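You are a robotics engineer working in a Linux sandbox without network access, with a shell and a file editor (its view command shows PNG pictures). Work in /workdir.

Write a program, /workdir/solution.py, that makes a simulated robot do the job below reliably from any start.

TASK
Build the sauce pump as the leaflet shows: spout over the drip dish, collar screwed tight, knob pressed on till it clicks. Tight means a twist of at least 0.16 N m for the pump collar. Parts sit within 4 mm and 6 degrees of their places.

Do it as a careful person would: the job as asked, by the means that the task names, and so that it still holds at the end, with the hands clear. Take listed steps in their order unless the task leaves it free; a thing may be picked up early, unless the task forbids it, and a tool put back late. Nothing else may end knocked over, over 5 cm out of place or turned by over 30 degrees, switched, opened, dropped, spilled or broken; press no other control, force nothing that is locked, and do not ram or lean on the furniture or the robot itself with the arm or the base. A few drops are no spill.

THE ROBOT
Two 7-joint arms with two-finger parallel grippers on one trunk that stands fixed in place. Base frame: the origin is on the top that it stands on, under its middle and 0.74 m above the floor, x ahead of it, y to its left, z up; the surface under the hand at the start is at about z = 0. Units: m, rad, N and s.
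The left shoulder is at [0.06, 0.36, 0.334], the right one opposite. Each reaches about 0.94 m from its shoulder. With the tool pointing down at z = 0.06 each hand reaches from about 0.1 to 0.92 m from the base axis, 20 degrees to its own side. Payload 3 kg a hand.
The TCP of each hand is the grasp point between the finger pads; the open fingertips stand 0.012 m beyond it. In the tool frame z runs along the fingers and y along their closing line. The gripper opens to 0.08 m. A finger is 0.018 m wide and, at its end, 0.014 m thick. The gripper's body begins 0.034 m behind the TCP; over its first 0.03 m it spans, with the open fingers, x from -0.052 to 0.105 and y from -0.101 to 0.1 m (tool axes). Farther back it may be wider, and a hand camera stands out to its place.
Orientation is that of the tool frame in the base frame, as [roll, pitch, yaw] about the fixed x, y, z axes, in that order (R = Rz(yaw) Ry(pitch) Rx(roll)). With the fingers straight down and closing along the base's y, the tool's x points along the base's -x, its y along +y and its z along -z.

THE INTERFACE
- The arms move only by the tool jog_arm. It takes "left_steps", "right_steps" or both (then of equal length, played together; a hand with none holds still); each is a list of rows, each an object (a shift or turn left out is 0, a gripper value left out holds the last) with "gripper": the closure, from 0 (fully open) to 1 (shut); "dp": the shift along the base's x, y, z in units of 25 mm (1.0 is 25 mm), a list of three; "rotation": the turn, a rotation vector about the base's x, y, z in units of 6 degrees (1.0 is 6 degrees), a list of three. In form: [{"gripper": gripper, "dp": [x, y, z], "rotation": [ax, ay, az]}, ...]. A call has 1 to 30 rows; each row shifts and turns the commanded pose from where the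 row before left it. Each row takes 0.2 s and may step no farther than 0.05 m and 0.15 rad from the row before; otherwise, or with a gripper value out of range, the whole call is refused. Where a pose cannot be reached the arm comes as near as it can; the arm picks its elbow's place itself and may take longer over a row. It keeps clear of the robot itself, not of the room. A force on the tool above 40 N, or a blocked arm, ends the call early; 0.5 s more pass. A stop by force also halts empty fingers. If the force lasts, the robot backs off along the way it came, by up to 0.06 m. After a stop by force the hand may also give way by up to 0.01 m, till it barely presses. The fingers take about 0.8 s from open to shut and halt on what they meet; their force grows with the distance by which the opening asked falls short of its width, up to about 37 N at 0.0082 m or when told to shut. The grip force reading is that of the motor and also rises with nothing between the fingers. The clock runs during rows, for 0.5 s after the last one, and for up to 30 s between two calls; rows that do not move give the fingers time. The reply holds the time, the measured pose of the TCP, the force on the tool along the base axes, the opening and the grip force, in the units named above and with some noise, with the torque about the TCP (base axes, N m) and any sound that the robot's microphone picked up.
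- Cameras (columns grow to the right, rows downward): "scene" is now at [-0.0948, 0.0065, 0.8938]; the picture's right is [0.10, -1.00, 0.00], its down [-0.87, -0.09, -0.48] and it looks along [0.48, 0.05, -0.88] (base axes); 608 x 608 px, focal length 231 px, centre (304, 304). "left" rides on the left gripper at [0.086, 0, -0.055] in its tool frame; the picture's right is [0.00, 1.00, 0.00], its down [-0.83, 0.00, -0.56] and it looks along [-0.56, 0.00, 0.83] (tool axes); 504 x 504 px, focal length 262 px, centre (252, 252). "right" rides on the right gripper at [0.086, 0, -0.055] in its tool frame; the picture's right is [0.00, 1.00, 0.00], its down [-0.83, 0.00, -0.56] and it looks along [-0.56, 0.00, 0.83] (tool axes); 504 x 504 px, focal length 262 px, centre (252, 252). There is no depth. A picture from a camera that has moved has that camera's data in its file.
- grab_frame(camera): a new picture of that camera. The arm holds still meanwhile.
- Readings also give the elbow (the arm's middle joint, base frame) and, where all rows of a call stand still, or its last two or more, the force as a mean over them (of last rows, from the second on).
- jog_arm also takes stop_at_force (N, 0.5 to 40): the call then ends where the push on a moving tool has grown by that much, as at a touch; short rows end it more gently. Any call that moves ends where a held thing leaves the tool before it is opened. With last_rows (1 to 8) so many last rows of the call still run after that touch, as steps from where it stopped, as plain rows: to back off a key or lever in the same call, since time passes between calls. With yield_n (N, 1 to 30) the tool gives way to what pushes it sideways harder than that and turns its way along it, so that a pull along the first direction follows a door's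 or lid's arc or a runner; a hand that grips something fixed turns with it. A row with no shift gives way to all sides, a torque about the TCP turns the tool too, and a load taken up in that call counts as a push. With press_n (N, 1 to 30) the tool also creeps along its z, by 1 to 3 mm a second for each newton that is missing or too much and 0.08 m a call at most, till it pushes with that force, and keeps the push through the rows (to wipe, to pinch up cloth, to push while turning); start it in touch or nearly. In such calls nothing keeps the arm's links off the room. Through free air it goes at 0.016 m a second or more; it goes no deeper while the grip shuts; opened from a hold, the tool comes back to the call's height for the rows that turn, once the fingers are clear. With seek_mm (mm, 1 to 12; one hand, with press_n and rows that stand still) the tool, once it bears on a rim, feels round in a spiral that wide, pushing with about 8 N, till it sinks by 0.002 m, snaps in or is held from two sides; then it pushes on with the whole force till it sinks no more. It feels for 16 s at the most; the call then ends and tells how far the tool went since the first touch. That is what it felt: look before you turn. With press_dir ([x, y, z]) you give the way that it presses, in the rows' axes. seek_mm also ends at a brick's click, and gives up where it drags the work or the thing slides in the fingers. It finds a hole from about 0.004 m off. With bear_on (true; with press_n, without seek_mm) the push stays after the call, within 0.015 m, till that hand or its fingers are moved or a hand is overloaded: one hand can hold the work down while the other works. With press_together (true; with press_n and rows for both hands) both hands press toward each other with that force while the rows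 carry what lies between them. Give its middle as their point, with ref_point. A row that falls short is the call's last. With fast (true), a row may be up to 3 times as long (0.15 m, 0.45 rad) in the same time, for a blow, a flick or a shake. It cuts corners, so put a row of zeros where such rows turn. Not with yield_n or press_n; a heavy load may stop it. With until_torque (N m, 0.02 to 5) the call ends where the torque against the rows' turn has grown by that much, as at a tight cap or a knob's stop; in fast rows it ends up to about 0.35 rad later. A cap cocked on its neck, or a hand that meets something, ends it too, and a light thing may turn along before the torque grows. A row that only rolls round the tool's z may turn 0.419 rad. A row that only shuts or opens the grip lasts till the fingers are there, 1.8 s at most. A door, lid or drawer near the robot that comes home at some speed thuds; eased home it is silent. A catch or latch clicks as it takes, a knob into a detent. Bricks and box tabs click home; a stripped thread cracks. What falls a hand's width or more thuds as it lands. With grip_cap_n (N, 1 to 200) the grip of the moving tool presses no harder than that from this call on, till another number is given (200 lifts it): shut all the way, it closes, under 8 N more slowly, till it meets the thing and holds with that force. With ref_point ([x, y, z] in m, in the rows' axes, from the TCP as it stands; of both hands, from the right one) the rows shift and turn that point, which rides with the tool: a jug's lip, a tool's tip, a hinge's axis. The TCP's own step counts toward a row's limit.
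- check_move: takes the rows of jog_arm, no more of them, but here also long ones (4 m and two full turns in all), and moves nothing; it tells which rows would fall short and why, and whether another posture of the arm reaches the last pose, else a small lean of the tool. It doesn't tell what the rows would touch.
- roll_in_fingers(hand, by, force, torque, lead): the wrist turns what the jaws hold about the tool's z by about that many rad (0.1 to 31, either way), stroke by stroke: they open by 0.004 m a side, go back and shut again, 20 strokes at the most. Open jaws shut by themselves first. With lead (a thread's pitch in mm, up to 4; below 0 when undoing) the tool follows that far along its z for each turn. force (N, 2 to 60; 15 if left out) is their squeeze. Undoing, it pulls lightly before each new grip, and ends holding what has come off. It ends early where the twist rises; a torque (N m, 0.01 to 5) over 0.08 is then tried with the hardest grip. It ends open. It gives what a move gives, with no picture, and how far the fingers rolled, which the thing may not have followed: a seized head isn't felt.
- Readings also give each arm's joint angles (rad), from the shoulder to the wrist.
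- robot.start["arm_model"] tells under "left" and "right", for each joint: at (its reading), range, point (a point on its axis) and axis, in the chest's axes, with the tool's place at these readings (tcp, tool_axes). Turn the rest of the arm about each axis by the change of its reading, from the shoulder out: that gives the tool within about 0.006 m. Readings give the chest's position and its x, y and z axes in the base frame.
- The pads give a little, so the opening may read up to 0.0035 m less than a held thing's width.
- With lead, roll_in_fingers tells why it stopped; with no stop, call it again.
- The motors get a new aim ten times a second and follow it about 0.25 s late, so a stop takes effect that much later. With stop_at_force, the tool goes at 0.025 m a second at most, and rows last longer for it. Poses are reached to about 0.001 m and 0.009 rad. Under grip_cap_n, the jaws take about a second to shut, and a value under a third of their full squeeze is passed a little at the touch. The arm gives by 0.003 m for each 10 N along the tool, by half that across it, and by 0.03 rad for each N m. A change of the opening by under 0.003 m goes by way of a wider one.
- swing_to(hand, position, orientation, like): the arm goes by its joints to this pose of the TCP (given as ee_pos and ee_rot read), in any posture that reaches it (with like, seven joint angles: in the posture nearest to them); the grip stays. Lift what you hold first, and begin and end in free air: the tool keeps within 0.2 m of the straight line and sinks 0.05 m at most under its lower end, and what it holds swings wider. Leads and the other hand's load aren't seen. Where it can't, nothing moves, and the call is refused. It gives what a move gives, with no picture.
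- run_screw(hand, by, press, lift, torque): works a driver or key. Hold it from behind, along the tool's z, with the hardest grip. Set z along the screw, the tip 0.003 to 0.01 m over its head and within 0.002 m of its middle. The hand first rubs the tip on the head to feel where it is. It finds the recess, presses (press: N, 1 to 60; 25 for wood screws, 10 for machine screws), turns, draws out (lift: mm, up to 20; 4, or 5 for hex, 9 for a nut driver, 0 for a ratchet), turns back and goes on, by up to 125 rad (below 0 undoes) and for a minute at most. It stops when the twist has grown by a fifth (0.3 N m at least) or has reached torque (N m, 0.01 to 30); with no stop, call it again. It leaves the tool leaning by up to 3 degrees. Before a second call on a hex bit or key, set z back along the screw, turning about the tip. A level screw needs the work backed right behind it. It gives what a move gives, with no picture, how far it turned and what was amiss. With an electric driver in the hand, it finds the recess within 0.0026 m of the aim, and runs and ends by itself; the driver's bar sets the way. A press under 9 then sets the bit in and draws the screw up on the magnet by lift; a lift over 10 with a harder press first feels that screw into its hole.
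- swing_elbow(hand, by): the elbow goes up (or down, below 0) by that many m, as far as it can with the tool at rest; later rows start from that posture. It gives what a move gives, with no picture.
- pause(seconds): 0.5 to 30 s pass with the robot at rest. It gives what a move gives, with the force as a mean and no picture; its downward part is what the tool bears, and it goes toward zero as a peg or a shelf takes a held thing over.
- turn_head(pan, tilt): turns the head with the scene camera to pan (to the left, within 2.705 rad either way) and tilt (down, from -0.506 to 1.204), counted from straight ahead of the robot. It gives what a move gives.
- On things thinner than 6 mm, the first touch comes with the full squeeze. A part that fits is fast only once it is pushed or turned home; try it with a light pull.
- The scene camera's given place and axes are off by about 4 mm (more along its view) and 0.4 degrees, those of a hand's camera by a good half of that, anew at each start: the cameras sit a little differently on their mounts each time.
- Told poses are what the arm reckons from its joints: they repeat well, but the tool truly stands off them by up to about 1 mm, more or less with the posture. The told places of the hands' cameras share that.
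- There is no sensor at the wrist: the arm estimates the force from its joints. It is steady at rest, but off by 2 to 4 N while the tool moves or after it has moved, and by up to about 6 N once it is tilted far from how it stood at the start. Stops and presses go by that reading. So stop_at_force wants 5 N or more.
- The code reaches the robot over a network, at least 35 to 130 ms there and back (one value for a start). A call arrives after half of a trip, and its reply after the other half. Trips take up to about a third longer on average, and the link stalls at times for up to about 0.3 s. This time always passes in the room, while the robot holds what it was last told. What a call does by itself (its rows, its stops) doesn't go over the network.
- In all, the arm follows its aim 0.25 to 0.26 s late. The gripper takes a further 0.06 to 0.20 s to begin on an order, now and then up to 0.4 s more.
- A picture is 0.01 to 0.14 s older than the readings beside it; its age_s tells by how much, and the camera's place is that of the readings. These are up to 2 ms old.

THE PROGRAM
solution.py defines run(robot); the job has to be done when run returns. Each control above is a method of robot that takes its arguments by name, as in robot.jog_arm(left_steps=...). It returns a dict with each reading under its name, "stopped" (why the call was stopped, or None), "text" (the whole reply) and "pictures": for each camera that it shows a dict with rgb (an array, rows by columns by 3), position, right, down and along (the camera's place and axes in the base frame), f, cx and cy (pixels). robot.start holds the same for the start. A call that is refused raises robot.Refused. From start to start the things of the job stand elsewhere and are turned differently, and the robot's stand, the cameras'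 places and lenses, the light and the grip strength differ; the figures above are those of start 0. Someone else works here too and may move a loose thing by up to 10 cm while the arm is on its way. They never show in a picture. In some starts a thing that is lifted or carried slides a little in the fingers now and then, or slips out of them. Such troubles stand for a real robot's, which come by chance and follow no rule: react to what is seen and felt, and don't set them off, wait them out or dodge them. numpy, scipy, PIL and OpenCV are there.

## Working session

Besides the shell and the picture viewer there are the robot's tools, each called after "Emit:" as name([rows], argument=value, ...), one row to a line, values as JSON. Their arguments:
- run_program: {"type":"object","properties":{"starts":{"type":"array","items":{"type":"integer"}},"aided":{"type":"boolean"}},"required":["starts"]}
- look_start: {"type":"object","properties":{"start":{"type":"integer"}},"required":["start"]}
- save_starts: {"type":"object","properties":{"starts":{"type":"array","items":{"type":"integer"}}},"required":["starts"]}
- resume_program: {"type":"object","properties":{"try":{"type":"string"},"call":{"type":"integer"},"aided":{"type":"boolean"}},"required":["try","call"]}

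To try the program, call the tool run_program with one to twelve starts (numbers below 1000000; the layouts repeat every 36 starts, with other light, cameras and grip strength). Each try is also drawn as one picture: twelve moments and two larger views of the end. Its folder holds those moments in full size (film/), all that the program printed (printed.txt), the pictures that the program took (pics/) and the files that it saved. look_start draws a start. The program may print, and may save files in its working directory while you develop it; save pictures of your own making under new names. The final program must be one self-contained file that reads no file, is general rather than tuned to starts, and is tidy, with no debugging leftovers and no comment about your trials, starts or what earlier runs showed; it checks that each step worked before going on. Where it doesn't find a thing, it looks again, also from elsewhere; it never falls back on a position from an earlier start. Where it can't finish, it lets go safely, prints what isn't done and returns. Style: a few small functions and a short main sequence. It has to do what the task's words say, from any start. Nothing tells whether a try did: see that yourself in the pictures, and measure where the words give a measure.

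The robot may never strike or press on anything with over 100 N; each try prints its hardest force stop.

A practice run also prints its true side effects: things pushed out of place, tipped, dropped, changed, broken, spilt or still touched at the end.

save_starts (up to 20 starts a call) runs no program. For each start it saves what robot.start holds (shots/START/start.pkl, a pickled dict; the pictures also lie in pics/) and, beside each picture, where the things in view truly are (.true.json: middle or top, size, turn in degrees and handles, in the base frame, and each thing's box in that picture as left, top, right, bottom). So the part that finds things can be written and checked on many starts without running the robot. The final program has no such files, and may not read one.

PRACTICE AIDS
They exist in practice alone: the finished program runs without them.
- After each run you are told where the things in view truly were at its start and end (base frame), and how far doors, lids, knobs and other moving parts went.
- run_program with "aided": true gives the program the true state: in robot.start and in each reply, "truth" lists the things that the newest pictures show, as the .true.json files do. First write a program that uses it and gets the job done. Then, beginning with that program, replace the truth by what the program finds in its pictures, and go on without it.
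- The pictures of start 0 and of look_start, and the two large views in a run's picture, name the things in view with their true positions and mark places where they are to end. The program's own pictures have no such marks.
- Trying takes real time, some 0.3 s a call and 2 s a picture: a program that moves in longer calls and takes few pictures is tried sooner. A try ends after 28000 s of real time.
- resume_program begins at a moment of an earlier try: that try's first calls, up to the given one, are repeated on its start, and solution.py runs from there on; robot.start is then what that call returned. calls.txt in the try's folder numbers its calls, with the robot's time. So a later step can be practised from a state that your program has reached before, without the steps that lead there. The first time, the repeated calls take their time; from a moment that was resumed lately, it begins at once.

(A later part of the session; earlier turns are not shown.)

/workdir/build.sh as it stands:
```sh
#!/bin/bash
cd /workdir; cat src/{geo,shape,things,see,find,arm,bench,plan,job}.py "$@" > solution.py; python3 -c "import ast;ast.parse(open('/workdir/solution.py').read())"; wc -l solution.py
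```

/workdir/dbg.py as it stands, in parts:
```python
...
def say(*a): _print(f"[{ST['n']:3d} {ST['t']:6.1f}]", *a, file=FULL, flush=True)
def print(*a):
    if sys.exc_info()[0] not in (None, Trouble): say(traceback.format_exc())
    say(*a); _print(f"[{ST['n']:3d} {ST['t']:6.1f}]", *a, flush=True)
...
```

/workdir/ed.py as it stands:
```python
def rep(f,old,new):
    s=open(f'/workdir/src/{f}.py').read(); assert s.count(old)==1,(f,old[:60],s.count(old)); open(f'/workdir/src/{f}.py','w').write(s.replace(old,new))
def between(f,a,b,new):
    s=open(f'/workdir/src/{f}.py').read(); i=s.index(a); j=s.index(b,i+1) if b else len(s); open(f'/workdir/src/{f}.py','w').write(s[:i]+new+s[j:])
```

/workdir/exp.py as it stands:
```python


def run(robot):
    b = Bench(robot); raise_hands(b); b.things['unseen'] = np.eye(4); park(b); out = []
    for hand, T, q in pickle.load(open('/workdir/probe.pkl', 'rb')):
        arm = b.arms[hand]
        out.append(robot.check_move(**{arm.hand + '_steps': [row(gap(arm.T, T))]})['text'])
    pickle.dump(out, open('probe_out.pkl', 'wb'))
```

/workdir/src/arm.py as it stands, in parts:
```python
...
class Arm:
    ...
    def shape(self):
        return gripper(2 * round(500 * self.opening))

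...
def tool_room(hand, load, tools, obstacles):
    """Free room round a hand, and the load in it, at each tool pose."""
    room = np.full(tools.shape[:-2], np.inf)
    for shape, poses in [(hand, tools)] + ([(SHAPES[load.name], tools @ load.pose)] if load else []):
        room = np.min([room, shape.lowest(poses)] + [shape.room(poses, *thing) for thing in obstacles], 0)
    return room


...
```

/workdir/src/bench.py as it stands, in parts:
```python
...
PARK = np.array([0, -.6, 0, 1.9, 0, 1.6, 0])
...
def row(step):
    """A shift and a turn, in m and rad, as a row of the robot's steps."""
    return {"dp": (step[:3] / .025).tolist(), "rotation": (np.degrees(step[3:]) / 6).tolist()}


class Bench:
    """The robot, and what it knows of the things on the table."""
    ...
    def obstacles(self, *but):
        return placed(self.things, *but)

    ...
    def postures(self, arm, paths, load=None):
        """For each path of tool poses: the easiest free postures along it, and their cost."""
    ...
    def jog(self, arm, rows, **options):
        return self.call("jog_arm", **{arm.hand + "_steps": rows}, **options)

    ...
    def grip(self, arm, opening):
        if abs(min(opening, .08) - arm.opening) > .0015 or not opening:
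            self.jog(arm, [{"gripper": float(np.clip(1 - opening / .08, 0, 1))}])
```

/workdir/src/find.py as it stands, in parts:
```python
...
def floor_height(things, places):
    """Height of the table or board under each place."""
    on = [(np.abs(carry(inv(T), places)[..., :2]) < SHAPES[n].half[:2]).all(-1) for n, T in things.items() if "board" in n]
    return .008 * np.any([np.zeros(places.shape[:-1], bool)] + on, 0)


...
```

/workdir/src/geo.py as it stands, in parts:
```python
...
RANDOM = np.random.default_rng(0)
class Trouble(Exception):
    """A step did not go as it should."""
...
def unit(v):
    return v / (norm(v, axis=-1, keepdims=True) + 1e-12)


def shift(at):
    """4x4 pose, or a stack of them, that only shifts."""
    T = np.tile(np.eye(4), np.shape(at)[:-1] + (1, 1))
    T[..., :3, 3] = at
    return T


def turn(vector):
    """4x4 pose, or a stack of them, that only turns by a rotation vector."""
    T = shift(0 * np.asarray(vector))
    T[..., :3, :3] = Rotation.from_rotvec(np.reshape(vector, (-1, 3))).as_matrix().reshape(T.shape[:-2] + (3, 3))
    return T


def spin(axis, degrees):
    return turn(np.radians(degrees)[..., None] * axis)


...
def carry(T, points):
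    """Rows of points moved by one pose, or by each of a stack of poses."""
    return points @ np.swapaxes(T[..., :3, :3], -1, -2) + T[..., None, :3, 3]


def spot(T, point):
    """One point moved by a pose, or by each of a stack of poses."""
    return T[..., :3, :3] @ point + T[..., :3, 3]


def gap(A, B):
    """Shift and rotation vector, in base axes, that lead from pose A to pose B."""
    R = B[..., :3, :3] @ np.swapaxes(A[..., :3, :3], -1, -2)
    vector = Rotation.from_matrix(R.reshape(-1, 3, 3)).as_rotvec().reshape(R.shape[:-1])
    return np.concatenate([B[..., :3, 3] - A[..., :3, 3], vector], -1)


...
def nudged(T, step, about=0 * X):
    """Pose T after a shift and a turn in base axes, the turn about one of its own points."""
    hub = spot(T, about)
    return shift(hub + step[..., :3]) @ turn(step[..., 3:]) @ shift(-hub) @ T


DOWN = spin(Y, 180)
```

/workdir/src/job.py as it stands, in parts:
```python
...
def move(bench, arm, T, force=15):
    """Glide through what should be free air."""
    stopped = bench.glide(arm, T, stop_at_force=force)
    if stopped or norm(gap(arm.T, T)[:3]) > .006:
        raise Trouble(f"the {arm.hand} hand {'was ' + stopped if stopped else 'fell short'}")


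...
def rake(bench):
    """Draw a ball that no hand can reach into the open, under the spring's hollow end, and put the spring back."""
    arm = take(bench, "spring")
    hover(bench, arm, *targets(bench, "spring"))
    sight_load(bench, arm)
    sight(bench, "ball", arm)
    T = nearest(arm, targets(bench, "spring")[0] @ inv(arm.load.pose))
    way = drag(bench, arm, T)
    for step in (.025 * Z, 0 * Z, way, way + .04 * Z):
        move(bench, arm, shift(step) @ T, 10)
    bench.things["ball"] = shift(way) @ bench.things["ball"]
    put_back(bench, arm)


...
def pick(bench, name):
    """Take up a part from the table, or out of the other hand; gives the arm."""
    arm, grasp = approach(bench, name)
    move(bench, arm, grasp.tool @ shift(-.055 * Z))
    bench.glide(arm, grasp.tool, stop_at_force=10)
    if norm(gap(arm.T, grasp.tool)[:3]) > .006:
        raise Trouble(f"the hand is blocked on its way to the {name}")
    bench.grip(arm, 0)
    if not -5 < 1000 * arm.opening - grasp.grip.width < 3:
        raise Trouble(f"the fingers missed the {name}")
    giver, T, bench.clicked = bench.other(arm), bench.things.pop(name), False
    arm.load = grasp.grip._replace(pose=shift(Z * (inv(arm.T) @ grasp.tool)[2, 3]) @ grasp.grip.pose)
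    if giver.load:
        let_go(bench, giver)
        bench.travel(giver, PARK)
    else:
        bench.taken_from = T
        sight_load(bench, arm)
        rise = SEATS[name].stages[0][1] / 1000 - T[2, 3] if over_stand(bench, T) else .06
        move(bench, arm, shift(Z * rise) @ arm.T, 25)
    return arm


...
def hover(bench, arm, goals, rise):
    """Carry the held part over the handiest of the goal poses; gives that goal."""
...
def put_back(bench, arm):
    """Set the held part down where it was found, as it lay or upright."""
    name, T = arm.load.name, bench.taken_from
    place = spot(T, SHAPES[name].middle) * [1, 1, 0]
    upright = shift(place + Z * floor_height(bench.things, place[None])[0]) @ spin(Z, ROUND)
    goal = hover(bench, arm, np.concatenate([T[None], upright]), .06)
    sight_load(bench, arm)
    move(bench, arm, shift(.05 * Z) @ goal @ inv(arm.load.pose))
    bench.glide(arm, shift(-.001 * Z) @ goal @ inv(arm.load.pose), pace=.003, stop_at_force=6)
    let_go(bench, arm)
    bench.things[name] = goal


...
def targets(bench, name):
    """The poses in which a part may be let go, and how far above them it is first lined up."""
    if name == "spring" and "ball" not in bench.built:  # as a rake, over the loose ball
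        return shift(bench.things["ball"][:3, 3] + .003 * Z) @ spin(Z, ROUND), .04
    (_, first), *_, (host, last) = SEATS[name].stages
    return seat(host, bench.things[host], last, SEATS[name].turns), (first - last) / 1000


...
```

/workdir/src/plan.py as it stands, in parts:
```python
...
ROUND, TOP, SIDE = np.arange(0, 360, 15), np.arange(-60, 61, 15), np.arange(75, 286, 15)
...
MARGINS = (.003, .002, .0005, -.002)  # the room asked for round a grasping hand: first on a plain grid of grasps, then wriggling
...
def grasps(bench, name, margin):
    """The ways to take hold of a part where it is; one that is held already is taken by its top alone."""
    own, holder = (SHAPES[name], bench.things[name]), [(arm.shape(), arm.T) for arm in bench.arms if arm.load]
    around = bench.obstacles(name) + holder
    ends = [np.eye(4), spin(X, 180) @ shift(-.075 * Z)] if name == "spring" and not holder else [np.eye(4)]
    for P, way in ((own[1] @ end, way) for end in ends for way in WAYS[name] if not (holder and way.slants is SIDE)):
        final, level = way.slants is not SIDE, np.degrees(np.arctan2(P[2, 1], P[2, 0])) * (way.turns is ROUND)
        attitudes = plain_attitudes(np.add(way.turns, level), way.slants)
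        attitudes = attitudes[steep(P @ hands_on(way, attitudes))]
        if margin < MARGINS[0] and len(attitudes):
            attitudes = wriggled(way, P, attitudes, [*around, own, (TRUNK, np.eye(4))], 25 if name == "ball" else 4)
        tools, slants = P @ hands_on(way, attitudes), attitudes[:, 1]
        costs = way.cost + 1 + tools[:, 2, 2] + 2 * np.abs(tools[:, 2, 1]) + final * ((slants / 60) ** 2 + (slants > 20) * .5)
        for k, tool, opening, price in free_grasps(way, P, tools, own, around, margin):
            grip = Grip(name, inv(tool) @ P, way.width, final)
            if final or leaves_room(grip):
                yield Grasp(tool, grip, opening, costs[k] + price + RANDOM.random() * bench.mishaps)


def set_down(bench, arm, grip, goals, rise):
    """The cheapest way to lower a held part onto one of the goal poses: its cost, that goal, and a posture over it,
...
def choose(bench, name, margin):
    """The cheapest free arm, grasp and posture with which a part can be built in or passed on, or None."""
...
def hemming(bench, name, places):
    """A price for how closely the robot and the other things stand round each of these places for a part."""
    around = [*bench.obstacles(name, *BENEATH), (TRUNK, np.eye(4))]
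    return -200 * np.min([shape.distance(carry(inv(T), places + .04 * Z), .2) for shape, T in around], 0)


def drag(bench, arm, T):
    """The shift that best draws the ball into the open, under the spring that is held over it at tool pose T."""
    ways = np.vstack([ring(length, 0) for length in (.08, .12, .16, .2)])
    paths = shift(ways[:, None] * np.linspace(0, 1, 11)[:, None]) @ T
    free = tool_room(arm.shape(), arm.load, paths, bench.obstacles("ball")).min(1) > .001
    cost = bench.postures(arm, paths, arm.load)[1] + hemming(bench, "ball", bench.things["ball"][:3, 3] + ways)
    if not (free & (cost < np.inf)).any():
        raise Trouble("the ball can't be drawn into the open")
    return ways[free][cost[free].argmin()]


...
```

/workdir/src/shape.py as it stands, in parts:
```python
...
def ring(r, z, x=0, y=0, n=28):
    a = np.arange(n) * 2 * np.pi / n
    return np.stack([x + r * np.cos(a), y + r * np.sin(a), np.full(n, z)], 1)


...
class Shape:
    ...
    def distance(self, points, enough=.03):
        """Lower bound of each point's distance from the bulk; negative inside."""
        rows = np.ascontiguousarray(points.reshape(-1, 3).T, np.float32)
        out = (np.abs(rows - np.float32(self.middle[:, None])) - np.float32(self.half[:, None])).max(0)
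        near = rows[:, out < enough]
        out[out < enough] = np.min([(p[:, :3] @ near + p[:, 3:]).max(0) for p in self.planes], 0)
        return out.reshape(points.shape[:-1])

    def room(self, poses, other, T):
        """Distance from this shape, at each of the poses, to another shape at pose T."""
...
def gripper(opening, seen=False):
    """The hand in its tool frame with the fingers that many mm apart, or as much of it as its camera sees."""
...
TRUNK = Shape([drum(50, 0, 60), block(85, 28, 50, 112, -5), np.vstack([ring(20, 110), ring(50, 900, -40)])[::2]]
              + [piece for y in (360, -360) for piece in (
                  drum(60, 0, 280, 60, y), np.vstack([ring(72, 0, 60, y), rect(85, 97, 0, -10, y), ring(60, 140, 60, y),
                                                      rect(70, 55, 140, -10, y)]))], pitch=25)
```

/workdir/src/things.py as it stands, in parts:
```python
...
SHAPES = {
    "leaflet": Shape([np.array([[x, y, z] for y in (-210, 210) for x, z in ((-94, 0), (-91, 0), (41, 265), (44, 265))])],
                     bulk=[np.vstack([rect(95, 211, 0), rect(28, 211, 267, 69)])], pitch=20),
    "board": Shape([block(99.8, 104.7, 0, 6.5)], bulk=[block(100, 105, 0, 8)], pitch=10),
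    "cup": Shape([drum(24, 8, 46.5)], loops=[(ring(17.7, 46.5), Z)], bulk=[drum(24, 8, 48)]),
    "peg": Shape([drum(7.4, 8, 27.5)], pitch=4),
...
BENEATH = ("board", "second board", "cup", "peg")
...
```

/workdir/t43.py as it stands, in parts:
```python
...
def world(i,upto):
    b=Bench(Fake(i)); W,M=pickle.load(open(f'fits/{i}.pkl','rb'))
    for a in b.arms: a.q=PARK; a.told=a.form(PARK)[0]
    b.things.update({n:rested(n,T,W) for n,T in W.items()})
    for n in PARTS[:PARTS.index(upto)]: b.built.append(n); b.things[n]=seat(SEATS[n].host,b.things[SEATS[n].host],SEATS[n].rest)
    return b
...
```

```bash
cd /workdir; W=200 ./lg 042 143 76 140 | uniq -c | cut -c5- | head -90; echo; W=200 ./lg 042 172 105 125 | uniq -c | cut -c5-
```

```text
  1 [76 165.0] L jog 11 [-0.2 -0.8 -16.3] {saf 6} -> [215.9 -7.5 159.1] w33.9 F [-1.7 -2.7 1.] STOP11 force 
  1 [77 166.8] L jog 1  0.438 -> [215.5 -7.4 157.9] w44.9 F [-0.8 -2.3 0.7] 
  1 [78 170.2] L jog 4 [10.9 15. 67.5] {saf 20} -> [226.3 7.5 225.6] w44.9 F [0.8 -4. -0.2] 
  1 [80 172.9] L swing_to -> [250. -42.4 268.7] w44.9 F [0. -1.9 -0.5] 
  1 [81 172.9] #19 s_built jar moved [1.2 -0.4 0.3] sup 0.49 | err [0.1 -0.2 -0.3] tilt 0.1/0 yaw -4/86.0
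  1 [81 172.9] #20 confirm body moved [0.7 -1.5 0.1] [-0. -0. -0.7] sup 0.71 | err [0.3 -0.9 0.1] tilt 0.0/0 yaw -4/86.0
  1 [81 172.9] ===== install ball
  1 [81 172.9] choose ball 0.003 0.6s None
  1 [81 172.9] choose ball 0.002 2.0s None
  1 [81 172.9] choose ball 0.000 1.9s None
  1 [81 172.9] choose ball -0.002 1.9s None
  1 [81 172.9] Mishap: no hand can take hold of the ball.
  1 [81 172.9] choose ball 0.003 0.6s None
  1 [81 172.9] choose ball 0.002 1.9s None
  1 [81 172.9] choose ball 0.000 1.6s None
  1 [81 172.9] choose ball -0.002 1.6s None
  4 [81 172.9] barred left [-0.7 -0.12 -0.71]
  3 [81 172.9] barred left [-0.85 -0.15 -0.5]
  1 [81 172.9] choose spring 0.003 9.1s ('left', 'axis', array([-0.52, -0.48, -0.7]), 'open', 44, 'PASS', 1.14)
  1 [82 200.9] L swing_to -> [316.3 -185.8 234.1] w44.9 F [-1. -1.9 0.2] 
  1 [83 204.9] L swing_to -> [270.2 -319.9 122.6] w44.9 F [-0.4 -3.9 3.] 
  1 [84 204.9] #21 sight spring moved [-0.9 -3.4 -0.5] [-2.4 3.3 -0.1] sup 0.26 rat 0.20 | err [-1.4 -3.7 -0.8] tilt 4.5/0 yaw 2/113.0
  1 [85 207.3] L jog 1 [-6. -7.6 -14.1] {saf 15} -> [264.7 -326.8 107.7] w44.9 F [-1.4 -4.5 0.7] 
  1 [86 210.2] L jog 3 [-30.5 -28. -35.4] {saf 10} -> [234.3 -353.8 72.9] w44.9 F [0.2 -5.3 2.8] 
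  1 [87 211.4] L jog 1  1.0 -> [234.8 -353.9 73.1] w24.6 F [-2.1 -3.5 3.2] 
  1 [88 211.4] #22 s_load spring moved [6.4 5.1 4.] [5.2 -6.3 0.1] sup 0.09 | err [3.5 0.4 3.1] tilt 175.8/0 yaw 2/114.0
  1 [89 214.9] L jog 3 [0. 0. 60.] {saf 25} -> [234.1 -355.2 133.1] w24.6 F [-2.1 -3. 2.1] 
  1 [90 214.9] #23 s_load spring moved [-0. -0.6 -0.9] [-1. -0.6 -0.1] sup 0.09 | err [3.5 0.2 2.2] tilt 175.5/0 yaw 2/114.0
  1 [91 220.7] L swing_to -> [282.2 -40.3 365.4] w24.5 F [-2.4 -6.2 1.4] 
  1 [92 222.5] L swing_to -> [399.4 9.3 388.6] w24.5 F [-3.1 -6.1 2.2] 
  1 [93 223.6] L swing_to -> [400.2 -1.9 357.3] w24.5 F [-5. -4.7 1.2] 
  1 [94 223.6] #24 s_load spring moved [0.4 0.4 0.] [-0.9 0.6 -0.] sup 0.13 | err [0.4 2.4 -2.5] tilt 1.2/176 yaw 105/-8.0
 12 [94 223.6] barred right [-0.82 0.27 -0.5]
  1 [94 223.6] choose spring 0.003 11.8s None
  1 [94 223.6] choose spring 0.002 2.0s None
  1 [94 223.6] choose spring 0.000 2.0s None
  1 [94 223.6] choose spring -0.002 2.1s None
  1 [94 223.6] Mishap: no hand can take hold of the spring.
  1 [95 223.6] #25 s_load spring moved [-2.2 -4.4 -3.6] [4.7 -1.9 -0.] sup 0.23 | err [-1.7 -1.9 -6.] tilt 4.0/176 yaw 105/-8.0
  1 [96 253.3] L jog 11 [0. 0. -201.4] {saf 6} -> [399.5 -2.3 235.4] w24.5 F [-4.5 -4.3 0.8] STOP8 force 
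  1 [97 254.8] L jog 1  0.556 -> [400.8 -2.3 235.5] w35.6 F [-2.8 -4.9 1.3] 
  1 [98 256.6] L jog 4 [22.5 51.1 -42.2] {saf 20} -> [405.6 11.8 225.1] w35.6 F [-2.5 -3.2 2.6] STOP2 force 
  1 [99 259.6] L swing_to -> [430.2 203.8 355.] w35.6 F [-1.5 -5. 2.9] 
  1 [100 262.3] L swing_to -> [433.2 359.8 644.5] w35.6 F [0. -3.6 0.7] 
  1 [101 263.7] L jog 1  0.0 -> [433.2 359.5 644.2] w79.7 F [-0.6 -2.8 1.3] 
  1 [102 266.7] L swing_to -> [499.5 269.5 299.7] w79.7 F [0.9 -3. 0.6] 
  1 [104 269.4] L swing_to -> [470.1 -85.5 254.1] w79.7 F [-1. -0.9 1.4] 
  1 [106 271.9] L swing_to -> [385.7 103.6 279.] w79.7 F [1.2 -1.2 -0.9] 
  1 [108 274.3] L swing_to -> [436.2 384. 354.8] w79.7 F [-0.3 -3.1 -0.3] 
  1 [109 276.5] L swing_to -> [434.4 459.4 264.9] w79.7 F [-0.2 -2.6 0.6] 
  1 [111 278.1] L swing_to -> [287.9 576.9 250.] w79.7 F [0.6 -1.5 -0.3] 
  1 [113 281.3] L swing_to -> [432.8 359.8 643.6] w79.7 F [-0.6 -2.4 0.8] 
  1 [114 282.5] R jog 1  0.0 -> [431.4 -360.8 643.6] w79.7 F [1.1 -0.9 0.1] 
  1 [115 284.7] R swing_to -> [459.9 -411. 279.9] w79.7 F [-0.5 0.5 0.8] 
  1 [117 286.7] R swing_to -> [392.6 -8.1 353.2] w79.7 F [-0.1 -0.3 -0.2] 
  1 [118 288.0] R swing_to -> [334.8 77.9 286.8] w79.7 F [-1.5 -0.5 -0.3] 
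  1 [120 290.8] R swing_to -> [307.8 -86.3 264.5] w79.7 F [-1.9 1.1 -0.5] 
  1 [122 292.2] R swing_to -> [339.9 -179.2 319.4] w79.7 F [-1.2 0.2 0.2] 
  1 [123 293.7] R swing_to -> [460.5 -399.7 256.8] w79.7 F [-0.8 -0.3 -0.1] 
  1 [125 295.6] R swing_to -> [313.8 -524.6 279.2] w79.7 F [-0.6 0.5 0.2] 
  1 [127 298.0] R swing_to -> [432.2 -359.3 643.8] w79.7 F [-0.9 -1.5 -0.7] 
  1 [127 298.0] search leaflet 4 [0.540 -0.128 0.] 
  1 [127 298.0] search knob 18 [0.320 -0.431 0.000] | err [-0.2 0.5 -0.2] tilt 1.4/0 yaw -8/-171.0
  1 [127 298.0] search collar 7 [0.081 -0.222 0.000] | err [-0.1 0.2 0.1] tilt 0.8/0 yaw -1/27.0
  1 [127 298.0] search plunger 2 [0.206 -0.12 0.] | err [-0.7 0.1 -0.2] tilt 0.1/0 yaw -6/122.0
  1 [127 298.0] search spring 16 [0.429 -0.035 0.015] | err [1.2 -0.9 2.1] tilt 92.0/90 yaw 1/0.0
  1 [127 298.0] search ball 1 [0.159 -0.390 -0.000] | err [-0.5 -2.1 -0.1] tilt 0.0/0 yaw 8/85.0
  1 [127 298.0] choose ball 0.003 0.8s None
  1 [127 298.0] choose ball 0.002 1.7s None
  1 [127 298.0] choose ball 0.000 1.6s None
  1 [127 298.0] choose ball -0.002 1.5s None
  1 [127 298.0] choose spring 0.003 0.3s None
  1 [127 298.0] choose spring 0.002 7.4s None
  1 [127 298.0] choose spring 0.000 6.2s None
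  1 [127 298.0] choose spring -0.002 6.3s None
  1 [128 330.0] R swing_to -> [486.4 -140.4 227.4] w79.7 F [-0.8 -0.7 0.6] 
  1 [129 331.7] R swing_to -> [415.5 -17.8 101.9] w79.7 F [0.6 -0.9 -1.3] 
  1 [130 333.3] R jog 1  1.0 -> [416.2 -17.8 102.] w0.0 F [0.1 -1.4 -0.4] 
  1 [131 336.7] R jog 4 [11.6 4. -68.9] {saf 8} -> [427.5 -13.1 32.8] w0.0 F [0.1 -0.6 0.5] 
  1 [132 341.0] R jog 5 [-4.7 -90.5 0.3] {saf 12} -> [423.3 -103.6 33.9] w0.0 F [-0.5 0. 0.] 
  1 [133 344.4] R jog 4 [-10.7 -3.6 69.1] {saf 15} -> [412.5 -107.7 102.4] w0.0 F [-0.5 -0.7 -0.9] 
  1 [133 344.4] Mishap: no hand can take hold of the spring.
  1 [134 345.4] R jog 1  0.862 -> [412.5 -107.5 102.3] w11.1 F [-0.3 -0.7 -0.6] 
  1 [135 348.8] R jog 4 [-10.8 -3.5 69.1] {saf 20} -> [401.7 -110.8 172.4] w11.1 F [-0.2 -0.7 0.1] 
  1 [136 351.4] R swing_to -> [431.5 -360.6 644.1] w11.1 F [-0.5 -0.6 -0.1] 
  1 [137 354.1] L swing_to -> [487.1 355.1 300.] w79.7 F [-0.2 -3. 1.4] 
  1 [139 355.9] L swing_to -> [484.3 142.6 344.8] w79.7 F [-1. -3.1 0.6] 
  1 [140 357.7] L swing_to -> [384.6 -72.8 278.6] w79.7 F [0.5 -2.2 -0.4] 

  1 [105 218.7] L swing_to -> [286. -68. 212.4] w25.0 F [0.7 -1.6 -0.3] 
  1 [106 218.7] ridge pic 31 {ball 1.62, 'spring': 0.04}
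  1 [106 218.7] ===== install spring
  1 [106 218.7] choose spring 0.003 0.7s ('left', 'axis', array([-0.25, -0.19, -0.95]), 'open', 44, 'PASS', 1.66)
  1 [107 220.7] L jog 1  0.450 -> [286.4 -67.8 212.2] w43.9 F [1.1 -1.2 -0.5] 
  1 [108 224.9] L swing_to -> [479.9 -215.3 210.7] w43.9 F [-0.8 -0.4 -0.4] 
  1 [109 227.5] L swing_to -> [259.9 -390.7 90.2] w43.9 F [-0.5 0.6 0.4] 
  1 [110 227.5] #28 sight spring moved [1.2 -1. -0.] [-2.8 -0.3 3.3] sup 0.23 rat 0.19 | err [0.1 -2. 3.5] tilt 91.6/90 yaw 4/-178.0
  1 [111 229.2] L jog 1 [-4.9 0.2 -14.5] {saf 15} -> [255.5 -389.9 76.3] w43.9 F [-0.4 1.4 -0.2] 
  1 [112 231.1] L jog 3 [-13.5 -13.8 -52.6] {saf 10} -> [248.1 -398.1 46.4] w43.9 F [0. -1.7 0.6] 
  1 [112 231.1] Mishap: the hand is blocked on its way to the spring.
  1 [113 232.1] L jog 1  0.313 -> [247.9 -398. 45.9] w55.0 F [0.4 -1.4 0.9] 
  1 [114 235.4] L jog 4 [16. 17.7 65.8] {saf 20} -> [263.4 -380.1 112.] w55.0 F [0.6 0.3 0.2] 
  1 [114 235.4] barred left [-0.23 -0.25 -0.94]
  1 [114 235.4] choose spring 0.003 0.5s ('left', 'axis', array([-0.23, -0.25, -0.94]), 'open', 44, 'PASS', 3.01)
  1 [115 237.3] L jog 1  0.450 -> [263.3 -380.2 112.1] w43.9 F [-0.1 0.6 0.6] 
  1 [116 238.3] L swing_to -> [259.6 -400.1 90.] w43.9 F [-0.3 -0.7 -0.3] 
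  1 [117 238.3] #29 sight spring moved [1.1 0.5 -0.8] [-1. -0. -1.5] sup 0.41 rat 0.36 | err [1.2 -1.5 2.8] tilt 90.6/90 yaw 2/-178.0
  1 [118 240.0] L jog 1 [-2.1 -1.6 -14.5] {saf 15} -> [257.7 -401.7 75.3] w43.9 F [-0.2 -0.7 2.] 
  1 [119 242.8] L jog 3 [-13.5 -14.5 -51.4] {saf 10} -> [244.1 -416.7 23.9] w43.9 F [0.6 -0.7 -0.4] 
  1 [120 243.9] L jog 1  1.0 -> [244.3 -416.7 23.9] w24.3 F [0.8 -0.7 -0.3] 
  1 [121 243.9] #30 s_load spring moved [-2.1 0.5 -3.7] [0. 0. -1.] sup 0.26 | err [1. -1.1 -0.6] tilt 90.6/90 yaw 1/-178.0
  1 [122 247.5] L jog 4 [0. 0. 60.] {saf 25} -> [243.8 -415.8 84.8] w24.3 F [-1.3 -0.6 0.4] 
  1 [123 247.5] #31 s_load spring moved [-0.4 0.4 -0.6] [-0. 0. -0.1] sup 0.22 | err [0.5 -0.3 -1.4] tilt 90.6/90 yaw 1/-178.0
  1 [124 252.3] L swing_to -> [418.5 -82. 313.3] w24.3 F [-0.4 -0.2 -0.3] 
  1 [125 255.6] L swing_to -> [405.8 11.3 370.7] w23.8 F [-1.4 -4.3 0.5] 
```

```bash
cd /workdir && cat > t46.py <<'EOF'
exec(open('t44.py').read())
c=np.array([.159,-.388,.070]); out=[]; meta=[]
for az in range(-60,61,15):
    for sl in (40,50,60,70,80,90):
        for flip in (0,180):
            if flip and sl>50: continue
            for up in (0,.04):
                T=shift(c+[0,0,up])@spin(Z,az)@spin(Y,sl)@DOWN@spin(Z,flip)@shift([0,0,-.003])
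                for h in (0,1): out.append((h,T,None)); meta.append((h,az,sl,flip,up))
pickle.dump(out,open('probe.pkl','wb')); pickle.dump(meta,open('probe_meta.pkl','wb')); print(len(out))
EOF
python3 t46.py; ./build.sh dbg.py exp.py
```

```text
288
1661 solution.py
```

Emit:
run_program(starts=[35], aided=true)

```text
start 35: the program ran to its end; ended at 25 s after 291 calls; force stops 0; side effects: none; picture: runs/043_start35/film.png
truly, at the start (base frame, m): pump stand middle [0.243, -0.008, 0.05], turned 86.0 degrees; sauce jar middle [0.272, 0.277, 0.066], turned 38.0 degrees; pump body middle [0.201, 0.119, 0.035], turned 94.0 degrees; pump spring middle [0.233, -0.354, 0.046], turned 113.0 degrees; pump plunger middle [0.207, -0.12, 0.052], turned 122.0 degrees; pump collar middle [0.081, -0.223, 0.009], turned 27.0 degrees; pump knob middle [0.321, -0.432, 0.015], turned -171.0 degrees; pump leaflet middle [0.533, -0.131, 0.133], turned -90.0 degrees; pump parts board middle [0.282, -0.27, 0.014], turned -90.0 degrees; press base middle [0.382, -0.59, 0.051], turned -90.0 degrees
truly, at the end (base frame, m): pump stand middle [0.243, -0.008, 0.05], turned 86.0 degrees; sauce jar middle [0.272, 0.277, 0.066], turned 38.0 degrees; pump body middle [0.201, 0.119, 0.035], turned 94.0 degrees; pump spring middle [0.233, -0.354, 0.046], turned 113.0 degrees; pump plunger middle [0.207, -0.12, 0.052], turned 122.0 degrees; pump collar middle [0.081, -0.223, 0.009], turned 27.0 degrees; pump knob middle [0.321, -0.432, 0.015], turned -171.0 degrees
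```

```bash
cd /workdir && ./build.sh dbg.py; cat > t47.py <<'EOF'
exec(open('t44.py').read())
P=pickle.load(open('probe.pkl','rb')); A=pickle.load(open(sorted(glob.glob('runs/*_start35/probe_out.pkl'))[-1],'rb')); M=pickle.load(open('probe_meta.pkl','rb'))
R={m:(a,p[1]) for m,a,p in zip(M,A,P)}
for h in (0,1):
  for flip in (0,180):
   for up in (0,.04):
    print('hand',h,'flip',flip,'up',up)
    for sl in (40,50,60,70,80,90):
        if (h,0,sl,flip,up) in R: print(sl,' '.join(('  X ' if 'no clear' in a else '  a ' if 'another' in a else '  O ')+f"{1000*gripper(30).room(T[None],TRUNK,np.eye(4))[0]:4.0f}" for az in range(-60,61,15) for a,T in [R[h,az,sl,flip,up]]))
print(R[1,-15,60,0,0][0])
EOF
python3 t47.py
```

```text
1653 solution.py
hand 0 flip 0 up 0
40   X   -1   X  -11   X  -14   X  -12   X  -14   X  -10   X    0   X   -6   X  -28
50   X    8   X    5   X    6   X    8   X    5   X    5   X    9   X    1   X  -26
60   X    9   X   14   X   19   X   23   X   20   X   14   X    9   X    6   X  -20
70   X   10   X   14   X   20   X   27   X   22   X   15   X   10   X    6   X  -15
80   X   11   X   14   X   24   X   28   X   23   X   16   X   11   X    7   X  -10
90   X   11   X   14   X   24   X   26   X   23   X   15   X   11   X    7   X  -11
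hand 0 flip 0 up 0.04
40   X   -1   X  -11   X  -14   X  -12   X  -14   X  -10   X    0   X   -2   X  -27
50   X    8   X    5   X    6   X    8   X    5   X    5   X    8   X    5   X  -20
60   X   13   X   18   X   23   X   25   X   22   X   18   X   12   X    9   X  -13
70   X   13   X   19   X   24   X   30   X   25   X   18   X   13   X   10   X   -7
80   X   14   X   19   X   27   X   30   X   26   X   20   X   14   X   11   X   -4
90   X   14   X   19   X   26   X   31   X   27   X   20   X   14   X   10   X   -7
hand 0 flip 180 up 0
40   X    8   X   14   X   21   X   24   X   20   X   13   X    8   X   -6   X  -28
50   X    9   X   14   X   21   X   26   X   20   X   14   X    9   X    1   X  -26
hand 0 flip 180 up 0.04
40   X   10   X   16   X   20   X   23   X   20   X   14   X   12   X   -2   X  -27
50   X   12   X   18   X   22   X   28   X   24   X   17   X   12   X    5   X  -20
hand 1 flip 0 up 0
40   X   -1   X  -11   X  -14   X  -12   X  -14   X  -10   X    0   X   -6   X  -28
50   X    8   X    5   X    6   X    8   X    5   X    5   X    9   X    1   X  -26
60   X    9   X   14   X   19   X   23   X   20   X   14   X    9   X    6   X  -20
70   X   10   X   14   X   20   X   27   X   22   X   15   X   10   X    6   X  -15
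80   X   11   X   14   X   24   X   28   X   23   X   16   X   11   X    7   X  -10
90   X   11   X   14   X   24   O   26   X   23   X   15   X   11   X    7   X  -11
hand 1 flip 0 up 0.04
40   X   -1   X  -11   X  -14   X  -12   X  -14   X  -10   X    0   X   -2   X  -27
50   X    8   X    5   X    6   X    8   X    5   X    5   X    8   X    5   X  -20
60   X   13   X   18   X   23   X   25   X   22   X   18   X   12   X    9   X  -13
70   X   13   X   19   X   24   X   30   X   25   X   18   X   13   X   10   X   -7
80   X   14   X   19   X   27   X   30   X   26   X   20   X   14   X   11   X   -4
90   X   14   X   19   X   26   O   31   X   27   X   20   X   14   X   10   X   -7
hand 1 flip 180 up 0
40   X    8   X   14   X   21   X   24   X   20   X   13   X    8   X   -6   X  -28
50   X    9   X   14   X   21   X   26   X   20   X   14   X    9   X    1   X  -26
hand 1 flip 180 up 0.04
40   X   10   X   16   X   20   X   23   X   20   X   14   X   12   X   -2   X  -27
50   X   12   X   18   X   22   X   28   X   24   X   17   X   12   X    5   X  -20
right hand would fall short: row 1 (row 1: the arm would meet the robot's body; short by 0.011 m and 0.017 rad; no clear posture reaches the last pose from here)
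```

```bash
cd /workdir && python3 - <<'EOF'
exec(open('ed.py').read())
rep('plan','''    ends = [np.eye(4), spin(X, 180) @ shift(-.075 * Z)] if name == "spring" and not holder else [np.eye(4)]
''','''    reversible = name == "spring" and own[1][2, 2] < .5 and not holder
    ends = [np.eye(4), spin(X, 180) @ shift(-.075 * Z)][:1 + reversible]
''')
rep('plan','''    around = [*bench.obstacles(name, *BENEATH), (TRUNK, np.eye(4))]
    return -200 * np.min([shape.distance(carry(inv(T), places + .04 * Z), .2) for shape, T in around], 0)
''','''    around = [*bench.obstacles(name, "board", "second board"), (TRUNK, np.eye(4))]
    return -200 * np.min([shape.distance(carry(inv(T), places + .03 * Z), .2) for shape, T in around], 0)


def standing_room(bench, name):
    """Upright poses for a part at a few level places that are well clear of everything else."""
    places = RANDOM.uniform([.22, -.5, 0], [.46, .3, 0], (200, 3))
    levels = floor_height(bench.things, places[:, None] + ring(.03, 0))
    places = (places + levels[:, :1] * Z)[np.ptp(levels, axis=1) == 0]
    return np.concatenate(shift(places[np.argsort(hemming(bench, name, places))[:8], None]) @ spin(Z, ROUND[::2]))
''')
rep('plan','(.08, .12, .16, .2)','(.04, .06, .09, .12)')
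rep('plan','np.linspace(0, 1, 11)[:, None]','np.linspace(0, 1, 9)[:, None]')
rep('job','''        bench.taken_from = T
''','''        bench.taken_from = grasp.tool @ grasp.grip.pose
''')
rep('job','''    """Set the held part down where it was found, as it lay or upright."""
    name, T = arm.load.name, bench.taken_from
    place = spot(T, SHAPES[name].middle) * [1, 1, 0]
    upright = shift(place + Z * floor_height(bench.things, place[None])[0]) @ spin(Z, ROUND)
    goal = hover(bench, arm, np.concatenate([T[None], upright]), .06)
''','''    """Set the held part down as it was found, or upright in the open."""
    name = arm.load.name
    goal = hover(bench, arm, np.concatenate([bench.taken_from[None], standing_room(bench, name)]), .06)
''')
rep('job','''    bench.things["ball"] = shift(way) @ bench.things["ball"]
''','''    bench.things["ball"] = shift(way) @ bench.things["ball"]
    bench.taken_from = standing_room(bench, "spring")[0]
''')
rep('job','''and put the spring back."""''','''and stand the spring aside."""''')
rep('job','''    if name == "spring" and "ball" not in bench.built:  # as a rake, over the loose ball
        return shift(bench.things["ball"][:3, 3] + .003 * Z) @ spin(Z, ROUND), .04
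''','''    if name == "spring" and "ball" not in bench.built:  # as a rake over the loose ball, leaning away from the nearer arm's foot
        at = bench.things["ball"][:3, 3]
        lean = .26 * unit(np.cross(Z, at - bench.arms[int(at[1] < 0)].points[0]))
        return shift(at + .006 * Z) @ turn(lean) @ spin(Z, ROUND), .04
''')
EOF
cat > t49.py <<'EOF'
exec(open('t44.py').read())
b=world(35,'ball'); print(b.things['ball'].round(3))
for m in MARGINS:
    t0=time.time(); p=choose(b,'spring',m); print(m,time.time()-t0,p and (p[0].hand,p[1].tool.round(2),p[1].cost,p[1].grip.final))
    if p: break
a,g,q=p; a.load=g.grip; a.opening=.026; del b.things['spring']
c,goal,q=set_down(b,a,g.grip,*targets(b,'spring')); T=goal@inv(g.grip.pose); print(c,T.round(3),q.round(2),gripper(26).room(T[None],TRUNK,np.eye(4)))
a.q=q; t0=time.time(); way=drag(b,a,T); print(way,time.time()-t0)
b.things['ball']=shift(way)@b.things['ball']
G=standing_room(b,'spring'); print(G[::12,:3,3].round(3)); c,goal,q=set_down(b,a,g.grip,G,.06); print(c,goal[:3,3])
a.load=None; a.q=PARK; b.things['spring']=goal
for m in MARGINS:
    p=choose(b,'ball',m); print(p and (p[0].hand,p[1].tool.round(2),p[1].cost,p[1].grip.final,gripper(26).room(p[1].tool[None],TRUNK,np.eye(4))))
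EOF
python3 t49.py
```

```text
[[ 1.     0.025  0.     0.159]
 [-0.025  1.     0.    -0.385]
 [ 0.     0.     1.    -0.   ]
 [ 0.     0.     0.     1.   ]]
0.003 3.974665641784668 ('left', array([[ 0.85,  0.23, -0.48,  0.23],
       [ 0.2 , -0.97, -0.12, -0.35],
       [-0.49,  0.01, -0.87,  0.08],
       [ 0.  ,  0.  ,  0.  ,  1.  ]]), np.float64(0.9455561381193752), True)
1.8148425192997095 [[ 0.698  0.192 -0.69   0.177]
 [ 0.217 -0.975 -0.051 -0.389]
 [-0.683 -0.114 -0.722  0.071]
 [ 0.     0.     0.     1.   ]] [ 1.05  1.17  0.38  0.93  0.4   1.31 -1.8 ] [0.0295]
[0.   0.12 0.  ] 0.791938304901123
[[ 0.415  0.298  0.   ]
 [ 0.435  0.269  0.   ]
 [ 0.417  0.285  0.   ]
 [ 0.458  0.239  0.   ]
 [ 0.459  0.187  0.   ]
 [ 0.321 -0.197  0.008]
 [ 0.223  0.244  0.008]
 [ 0.331 -0.322  0.008]]
0.40969352277621085 [ 0.3315 -0.322   0.008 ]
('left', array([[ 0.85,  0.48, -0.23,  0.16],
       [ 0.46, -0.88, -0.12, -0.27],
       [-0.26,  0.  , -0.97,  0.02],
       [ 0.  ,  0.  ,  0.  ,  1.  ]]), np.float64(1.6058843745585374), True, array([0.0294]))
None
None
None
```

```bash
cd /workdir && python3 - <<'EOF'
exec(open('ed.py').read())
between('bench','    def barred(self, arm, T):','    def jog(self','''    def verdict(self, arm, *poses):
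        """What the robot itself says of moving the tool straight from pose to pose."""
        rows = [row(gap(a, b)) for a, b in zip((arm.T, *poses), poses)]
        return self.robot.check_move(**{arm.hand + "_steps": rows})["text"]

    def barred(self, arm, T):
        """Does the robot's own body keep the tool from pose T, or from the way in to it?"""
        answers = (self.verdict(arm, T @ shift(-back * Z)) for back in (0, .07))
        return any("no clear posture" in answer and "other arm" not in answer for answer in answers)

''')
between('plan','def drag(bench, arm, T):','def shoves','''def drag(bench, arm, T):
    """The stroke that best draws the ball into the open, under the spring that is held over it at tool pose T."""
    at = bench.things["ball"][:3, 3]
    steps = np.array([[*way, 0, 0, veer] for length in (.04, .07, .12) for way in ring(length, 0) for veer in (-.6, 0, .6)])
    paths = nudged(T, steps[:, None] * np.linspace(0, 1, 9)[:, None], spot(inv(T), at))
    free = tool_room(arm.shape(), arm.load, paths, bench.obstacles("ball")).min(1) > .001
    cost = bench.postures(arm, paths[free], arm.load)[1] + hemming(bench, "ball", at + steps[free, :3])
    for k in np.argsort(cost)[:np.isfinite(cost).sum()]:
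        if "short" not in bench.verdict(arm, *paths[free][k]):
            return paths[free][k, -1]
    raise Trouble("the ball can't be drawn into the open")


''')
between('job','    way = drag(bench, arm, T)','    bench.taken_from = standing_room','''    end = drag(bench, arm, T)
    for pose in (shift(.02 * Z) @ T, T, end, shift(.04 * Z) @ end):
        move(bench, arm, pose, 10)
    bench.things["ball"] = end @ inv(T) @ bench.things["ball"]
''')
EOF
cat > t49.py <<'EOF'
exec(open('t44.py').read())
Bench.verdict=lambda *a:''
Bench.barred=lambda s,arm,T: arm.hand=='left' and T[0,3]<.2 and T[1,3]<-.33 or (T[0,3]<.2 and T[1,3]<-.33 and T[2,2]<-.4)
b=world(35,'ball'); print(b.things['ball'].round(3))
for m in MARGINS:
    t0=time.time(); p=choose(b,'spring',m); print(m,time.time()-t0,p and (p[0].hand,p[1].tool.round(2),p[1].cost,p[1].grip.final))
    if p: break
a,g,q=p; a.load=g.grip; a.opening=.026; del b.things['spring']
c,goal,q=set_down(b,a,g.grip,*targets(b,'spring')); T=goal@inv(g.grip.pose); print(c,T.round(3),q.round(2),gripper(26).room(T[None],TRUNK,np.eye(4)))
def verdict(s,arm,*poses):
    r=gripper(26).room(np.array(poses),TRUNK,np.eye(4)); print(gap(poses[0],poses[-1]).round(3),r.round(3)); return 'short' if r.min()<.028 else ''
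Bench.verdict=verdict
a.q=q; t0=time.time(); end=drag(b,a,T); print(time.time()-t0)
b.things['ball']=end@inv(T)@b.things['ball']; print(b.things['ball'][:3,3])
G=standing_room(b,'spring'); print(G[::12,:3,3].round(3)); c,goal,q=set_down(b,a,g.grip,G,.06); print(c,goal[:3,3])
a.load=None; a.q=PARK; b.things['spring']=goal; Bench.barred=lambda *a:False
for m in MARGINS:
    p=choose(b,'ball',m); print(p and (p[0].hand,p[1].tool.round(2),p[1].cost,p[1].grip.final,gripper(26).room(p[1].tool[None],TRUNK,np.eye(4))))
EOF
python3 t49.py
```

```text
[[ 1.     0.025  0.     0.159]
 [-0.025  1.     0.    -0.385]
 [ 0.     0.     1.    -0.   ]
 [ 0.     0.     0.     1.   ]]
0.003 6.008940696716309 ('right', array([[-0.45, -0.47, -0.76,  0.23],
       [-0.23,  0.88, -0.41, -0.35],
       [ 0.86, -0.01, -0.5 ,  0.07],
       [ 0.  ,  0.  ,  0.  ,  1.  ]]), np.float64(2.5643178080239393), True)
2.3926072089795927 [[-0.218 -0.431 -0.876  0.177]
 [-0.285  0.886 -0.365 -0.389]
 [ 0.933  0.17  -0.316  0.069]
 [ 0.     0.     0.     1.   ]] [-0.06  0.22  0.22  2.78 -0.24  1.41 -0.17] [0.0249]
[ 0.051 -0.097  0.     0.     0.     0.6  ] [0.025 0.029 0.03  0.031 0.029 0.026 0.026 0.03  0.031]
[ 0.044 -0.055  0.     0.     0.     0.   ] [0.025 0.027 0.031 0.03  0.03  0.032 0.032 0.03  0.036]
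[ 0.042 -0.044  0.     0.     0.     0.6  ] [0.025 0.028 0.03  0.03  0.03  0.029 0.025 0.025 0.019]
[ 0.053 -0.033  0.     0.     0.     0.6  ] [0.025 0.027 0.03  0.03  0.031 0.031 0.029 0.029 0.031]
[ 0.055 -0.044  0.     0.     0.     0.   ] [0.025 0.029 0.032 0.031 0.03  0.032 0.031 0.039 0.033]
[ 0.062 -0.019  0.     0.     0.     0.6  ] [0.025 0.027 0.03  0.03  0.031 0.03  0.03  0.03  0.03 ]
[ 0.029 -0.052  0.     0.     0.     0.6  ] [0.025 0.028 0.03  0.029 0.029 0.024 0.016 0.014 0.011]
[ 0.073 -0.083  0.     0.     0.     0.6  ] [0.025 0.03  0.031 0.03  0.031 0.03  0.03  0.031 0.036]
[ 0.067 -0.005  0.     0.     0.     0.6  ] [0.025 0.029 0.031 0.03  0.03  0.03  0.031 0.03  0.031]
[ 0.039 -0.009  0.     0.     0.     0.   ] [0.025 0.028 0.03  0.031 0.032 0.032 0.03  0.03  0.03 ]
[ 0.036 -0.017  0.     0.     0.     0.   ] [0.025 0.028 0.03  0.03  0.03  0.031 0.031 0.031 0.03 ]
[0.038 0.002 0.    0.    0.    0.6  ] [0.025 0.026 0.027 0.031 0.03  0.03  0.029 0.029 0.028]
[ 0.035 -0.006  0.     0.     0.     0.6  ] [0.025 0.025 0.029 0.03  0.03  0.03  0.027 0.027 0.026]
[ 0.031 -0.025  0.     0.     0.     0.   ] [0.025 0.027 0.03  0.031 0.03  0.03  0.03  0.03  0.031]
[ 0.03  -0.014  0.     0.     0.     0.6  ] [0.025 0.024 0.029 0.03  0.03  0.028 0.027 0.023 0.019]
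[ 0.025 -0.031  0.     0.     0.     0.   ] [0.025 0.026 0.028 0.03  0.03  0.03  0.032 0.03  0.03 ]
[-0.005  0.11   0.    -0.    -0.    -0.6  ] [0.025 0.028 0.031 0.03  0.031 0.03  0.03  0.029 0.03 ]
[0.   0.12 0.   0.   0.   0.  ] [0.025 0.026 0.03  0.03  0.03  0.03  0.03  0.03  0.03 ]
[ 0.024 -0.02   0.     0.     0.     0.6  ] [0.025 0.024 0.027 0.03  0.029 0.026 0.021 0.016 0.011]
[ 0.092 -0.064  0.     0.     0.     0.6  ] [0.025 0.031 0.03  0.031 0.03  0.031 0.038 0.035 0.041]
[-0.027  0.117  0.     0.     0.     0.   ] [0.025 0.023 0.023 0.024 0.027 0.03  0.03  0.03  0.03 ]
[0.   0.07 0.   0.   0.   0.  ] [0.025 0.024 0.027 0.029 0.03  0.03  0.03  0.03  0.03 ]
[-0.001  0.081  0.     0.     0.     0.6  ] [0.025 0.025 0.022 0.023 0.026 0.028 0.03  0.029 0.03 ]
[ 0.107 -0.041  0.     0.     0.     0.6  ] [0.025 0.031 0.03  0.03  0.033 0.038 0.039 0.047 0.055]
[-0.032  0.107  0.    -0.    -0.    -0.6  ] [0.025 0.025 0.025 0.026 0.025 0.021 0.017 0.017 0.02 ]
[0.   0.04 0.   0.   0.   0.  ] [0.025 0.026 0.025 0.026 0.027 0.029 0.03  0.03  0.03 ]
[ 0.116 -0.016  0.     0.     0.     0.6  ] [0.025 0.031 0.031 0.032 0.035 0.035 0.045 0.055 0.064]
[-0.001  0.051  0.     0.     0.     0.6  ] [0.025 0.023 0.023 0.022 0.019 0.019 0.02  0.021 0.021]
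[-0.016  0.068  0.     0.     0.     0.   ] [0.025 0.024 0.023 0.023 0.023 0.024 0.025 0.027 0.029]
[-0.009  0.039  0.     0.     0.     0.   ] [0.025 0.024 0.023 0.023 0.023 0.023 0.023 0.023 0.023]
[-0.017  0.079  0.     0.     0.     0.6  ] [0.025 0.023 0.019 0.018 0.019 0.019 0.019 0.019 0.022]
[-0.01  0.05  0.    0.    0.    0.6 ] [0.025 0.022 0.021 0.02  0.016 0.015 0.015 0.015 0.015]Traceback (most recent call last):
  File "/workdir/t49.py", line 13, in <module>
    a.q=q; t0=time.time(); end=drag(b,a,T); print(time.time()-t0)
                               ~~~~^^^^^^^
  File "plan.py", line 165, in drag
Trouble: the ball can't be drawn into the open
```

```bash
cd /workdir && cat >> dbg.py <<'EOF'
_verdict = Bench.verdict
def verdict(self, arm, *poses):
    r = _verdict(self, arm, *poses)
    if len(poses) > 1: say('verdict', arm.hand, gap(poses[0], poses[-1]).round(3), r[:150])
    return r
Bench.verdict = verdict
EOF
./build.sh dbg.py
```

```text
1673 solution.py
```

Emit:
run_program(starts=[143,179], aided=true)

```text
start 143: the program ran to its end; ended at 1084 s after 807 calls; force stops 0; side effects: none; picture: runs/044_start143/film.png
truly, at the start (base frame, m): pump stand middle [0.243, -0.008, 0.05], turned 86.0 degrees; sauce jar middle [0.272, 0.277, 0.066], turned 38.0 degrees; pump body middle [0.201, 0.119, 0.035], turned 94.0 degrees; pump spring middle [0.233, -0.354, 0.046], turned 113.0 degrees; pump plunger middle [0.207, -0.12, 0.052], turned 122.0 degrees; pump collar middle [0.081, -0.223, 0.009], turned 27.0 degrees; pump knob middle [0.321, -0.432, 0.015], turned -171.0 degrees; pump leaflet middle [0.533, -0.131, 0.133], turned -90.0 degrees; press base middle [0.382, -0.59, 0.051], turned -90.0 degrees
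truly, at the end (base frame, m): pump stand middle [0.243, -0.008, 0.05], turned 86.0 degrees; sauce jar middle [0.215, -0.006, 0.073], turned 86.0 degrees; pump body middle [0.236, -0.007, 0.097], turned 86.0 degrees; pump spring middle [0.241, 0.258, 0.046], turned -178.0 degrees; pump plunger middle [0.207, -0.12, 0.052], turned 122.0 degrees; pump collar middle [0.081, -0.223, 0.009], turned 27.0 degrees; pump knob middle [0.321, -0.432, 0.015], turned -171.0 degrees
[ 80  174.6] Mishap: no hand can take hold of the ball.
[ 92  217.9] Mishap: the ball isn't where it was.
[151  341.1] Mishap: the ball can't be drawn into the open.
[208  472.2] Mishap: the ball isn't where it was.
[266  622.7] Mishap: the ball isn't where it was.
[327  742.1] Mishap: the ball isn't where it was.
[380  851.6] Mishap: the ball can't be drawn into the open.
[429  963.3] Mishap: the ball isn't where it was.
[480 1074.3] Mishap: the spring isn't where it was.
[484 1083.7] Not done: install the ball.
[484 1083.7] Not done: install the spring.
[484 1083.7] Not done: install the plunger.
[484 1083.7] Not done: install the collar.
[484 1083.7] Not done: tighten the collar.
[484 1083.7] Not done: install the knob.
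[484 1083.7] END cpu 373 MB 751

start 179: the program ran to its end; ended at 1162 s after 727 calls; force stops 0; side effects: none; picture: runs/044_start179/film.png
truly, at the start (base frame, m): pump stand middle [0.243, -0.008, 0.05], turned 86.0 degrees; sauce jar middle [0.272, 0.277, 0.066], turned 38.0 degrees; pump body middle [0.201, 0.119, 0.035], turned 94.0 degrees; pump spring middle [0.233, -0.354, 0.046], turned 113.0 degrees; pump plunger middle [0.207, -0.12, 0.052], turned 122.0 degrees; pump collar middle [0.081, -0.223, 0.009], turned 27.0 degrees; pump knob middle [0.321, -0.432, 0.015], turned -171.0 degrees; press base middle [0.382, -0.59, 0.051], turned -90.0 degrees; pump leaflet middle [0.533, -0.131, 0.133], turned -90.0 degrees; pump parts board middle [0.282, -0.27, 0.014], turned -90.0 degrees
truly, at the end (base frame, m): pump stand middle [0.243, -0.008, 0.05], turned 86.0 degrees; sauce jar middle [0.215, -0.006, 0.073], turned 86.0 degrees; pump body middle [0.236, -0.008, 0.097], turned 86.0 degrees; pump spring middle [0.328, 0.267, 0.046], turned -1.0 degrees; pump plunger middle [0.207, -0.12, 0.052], turned 122.0 degrees; pump collar middle [0.081, -0.223, 0.009], turned 27.0 degrees; pump knob middle [0.321, -0.432, 0.015], turned -171.0 degrees
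[ 81  168.8] Mishap: no hand can take hold of the ball.
[ 93  206.9] Mishap: the ball isn't where it was.
[151  338.1] Mishap: the ball isn't where it was.
[209  477.2] Mishap: the ball isn't where it was.
[266  601.9] Mishap: the ball isn't where it was.
[350  788.6] Mishap: the right hand was stopped in row 1 (right hand): the force on the tool changed by as much as was asked; the commanded pose now lies on the row's line, as far along as the tool got.
[405  908.2] Mishap: the ball isn't where it was.
[462 1021.3] Mishap: the ball isn't where it was.
[515 1134.3] Mishap: the ball isn't where it was.
[528 1161.7] Not done: install the ball.
[528 1161.7] Not done: install the spring.
[528 1161.7] Not done: install the plunger.
[528 1161.7] Not done: install the collar.
[528 1161.7] Not done: tighten the collar.
[528 1161.7] Not done: install the knob.
[528 1161.7] END cpu 458 MB 800
```

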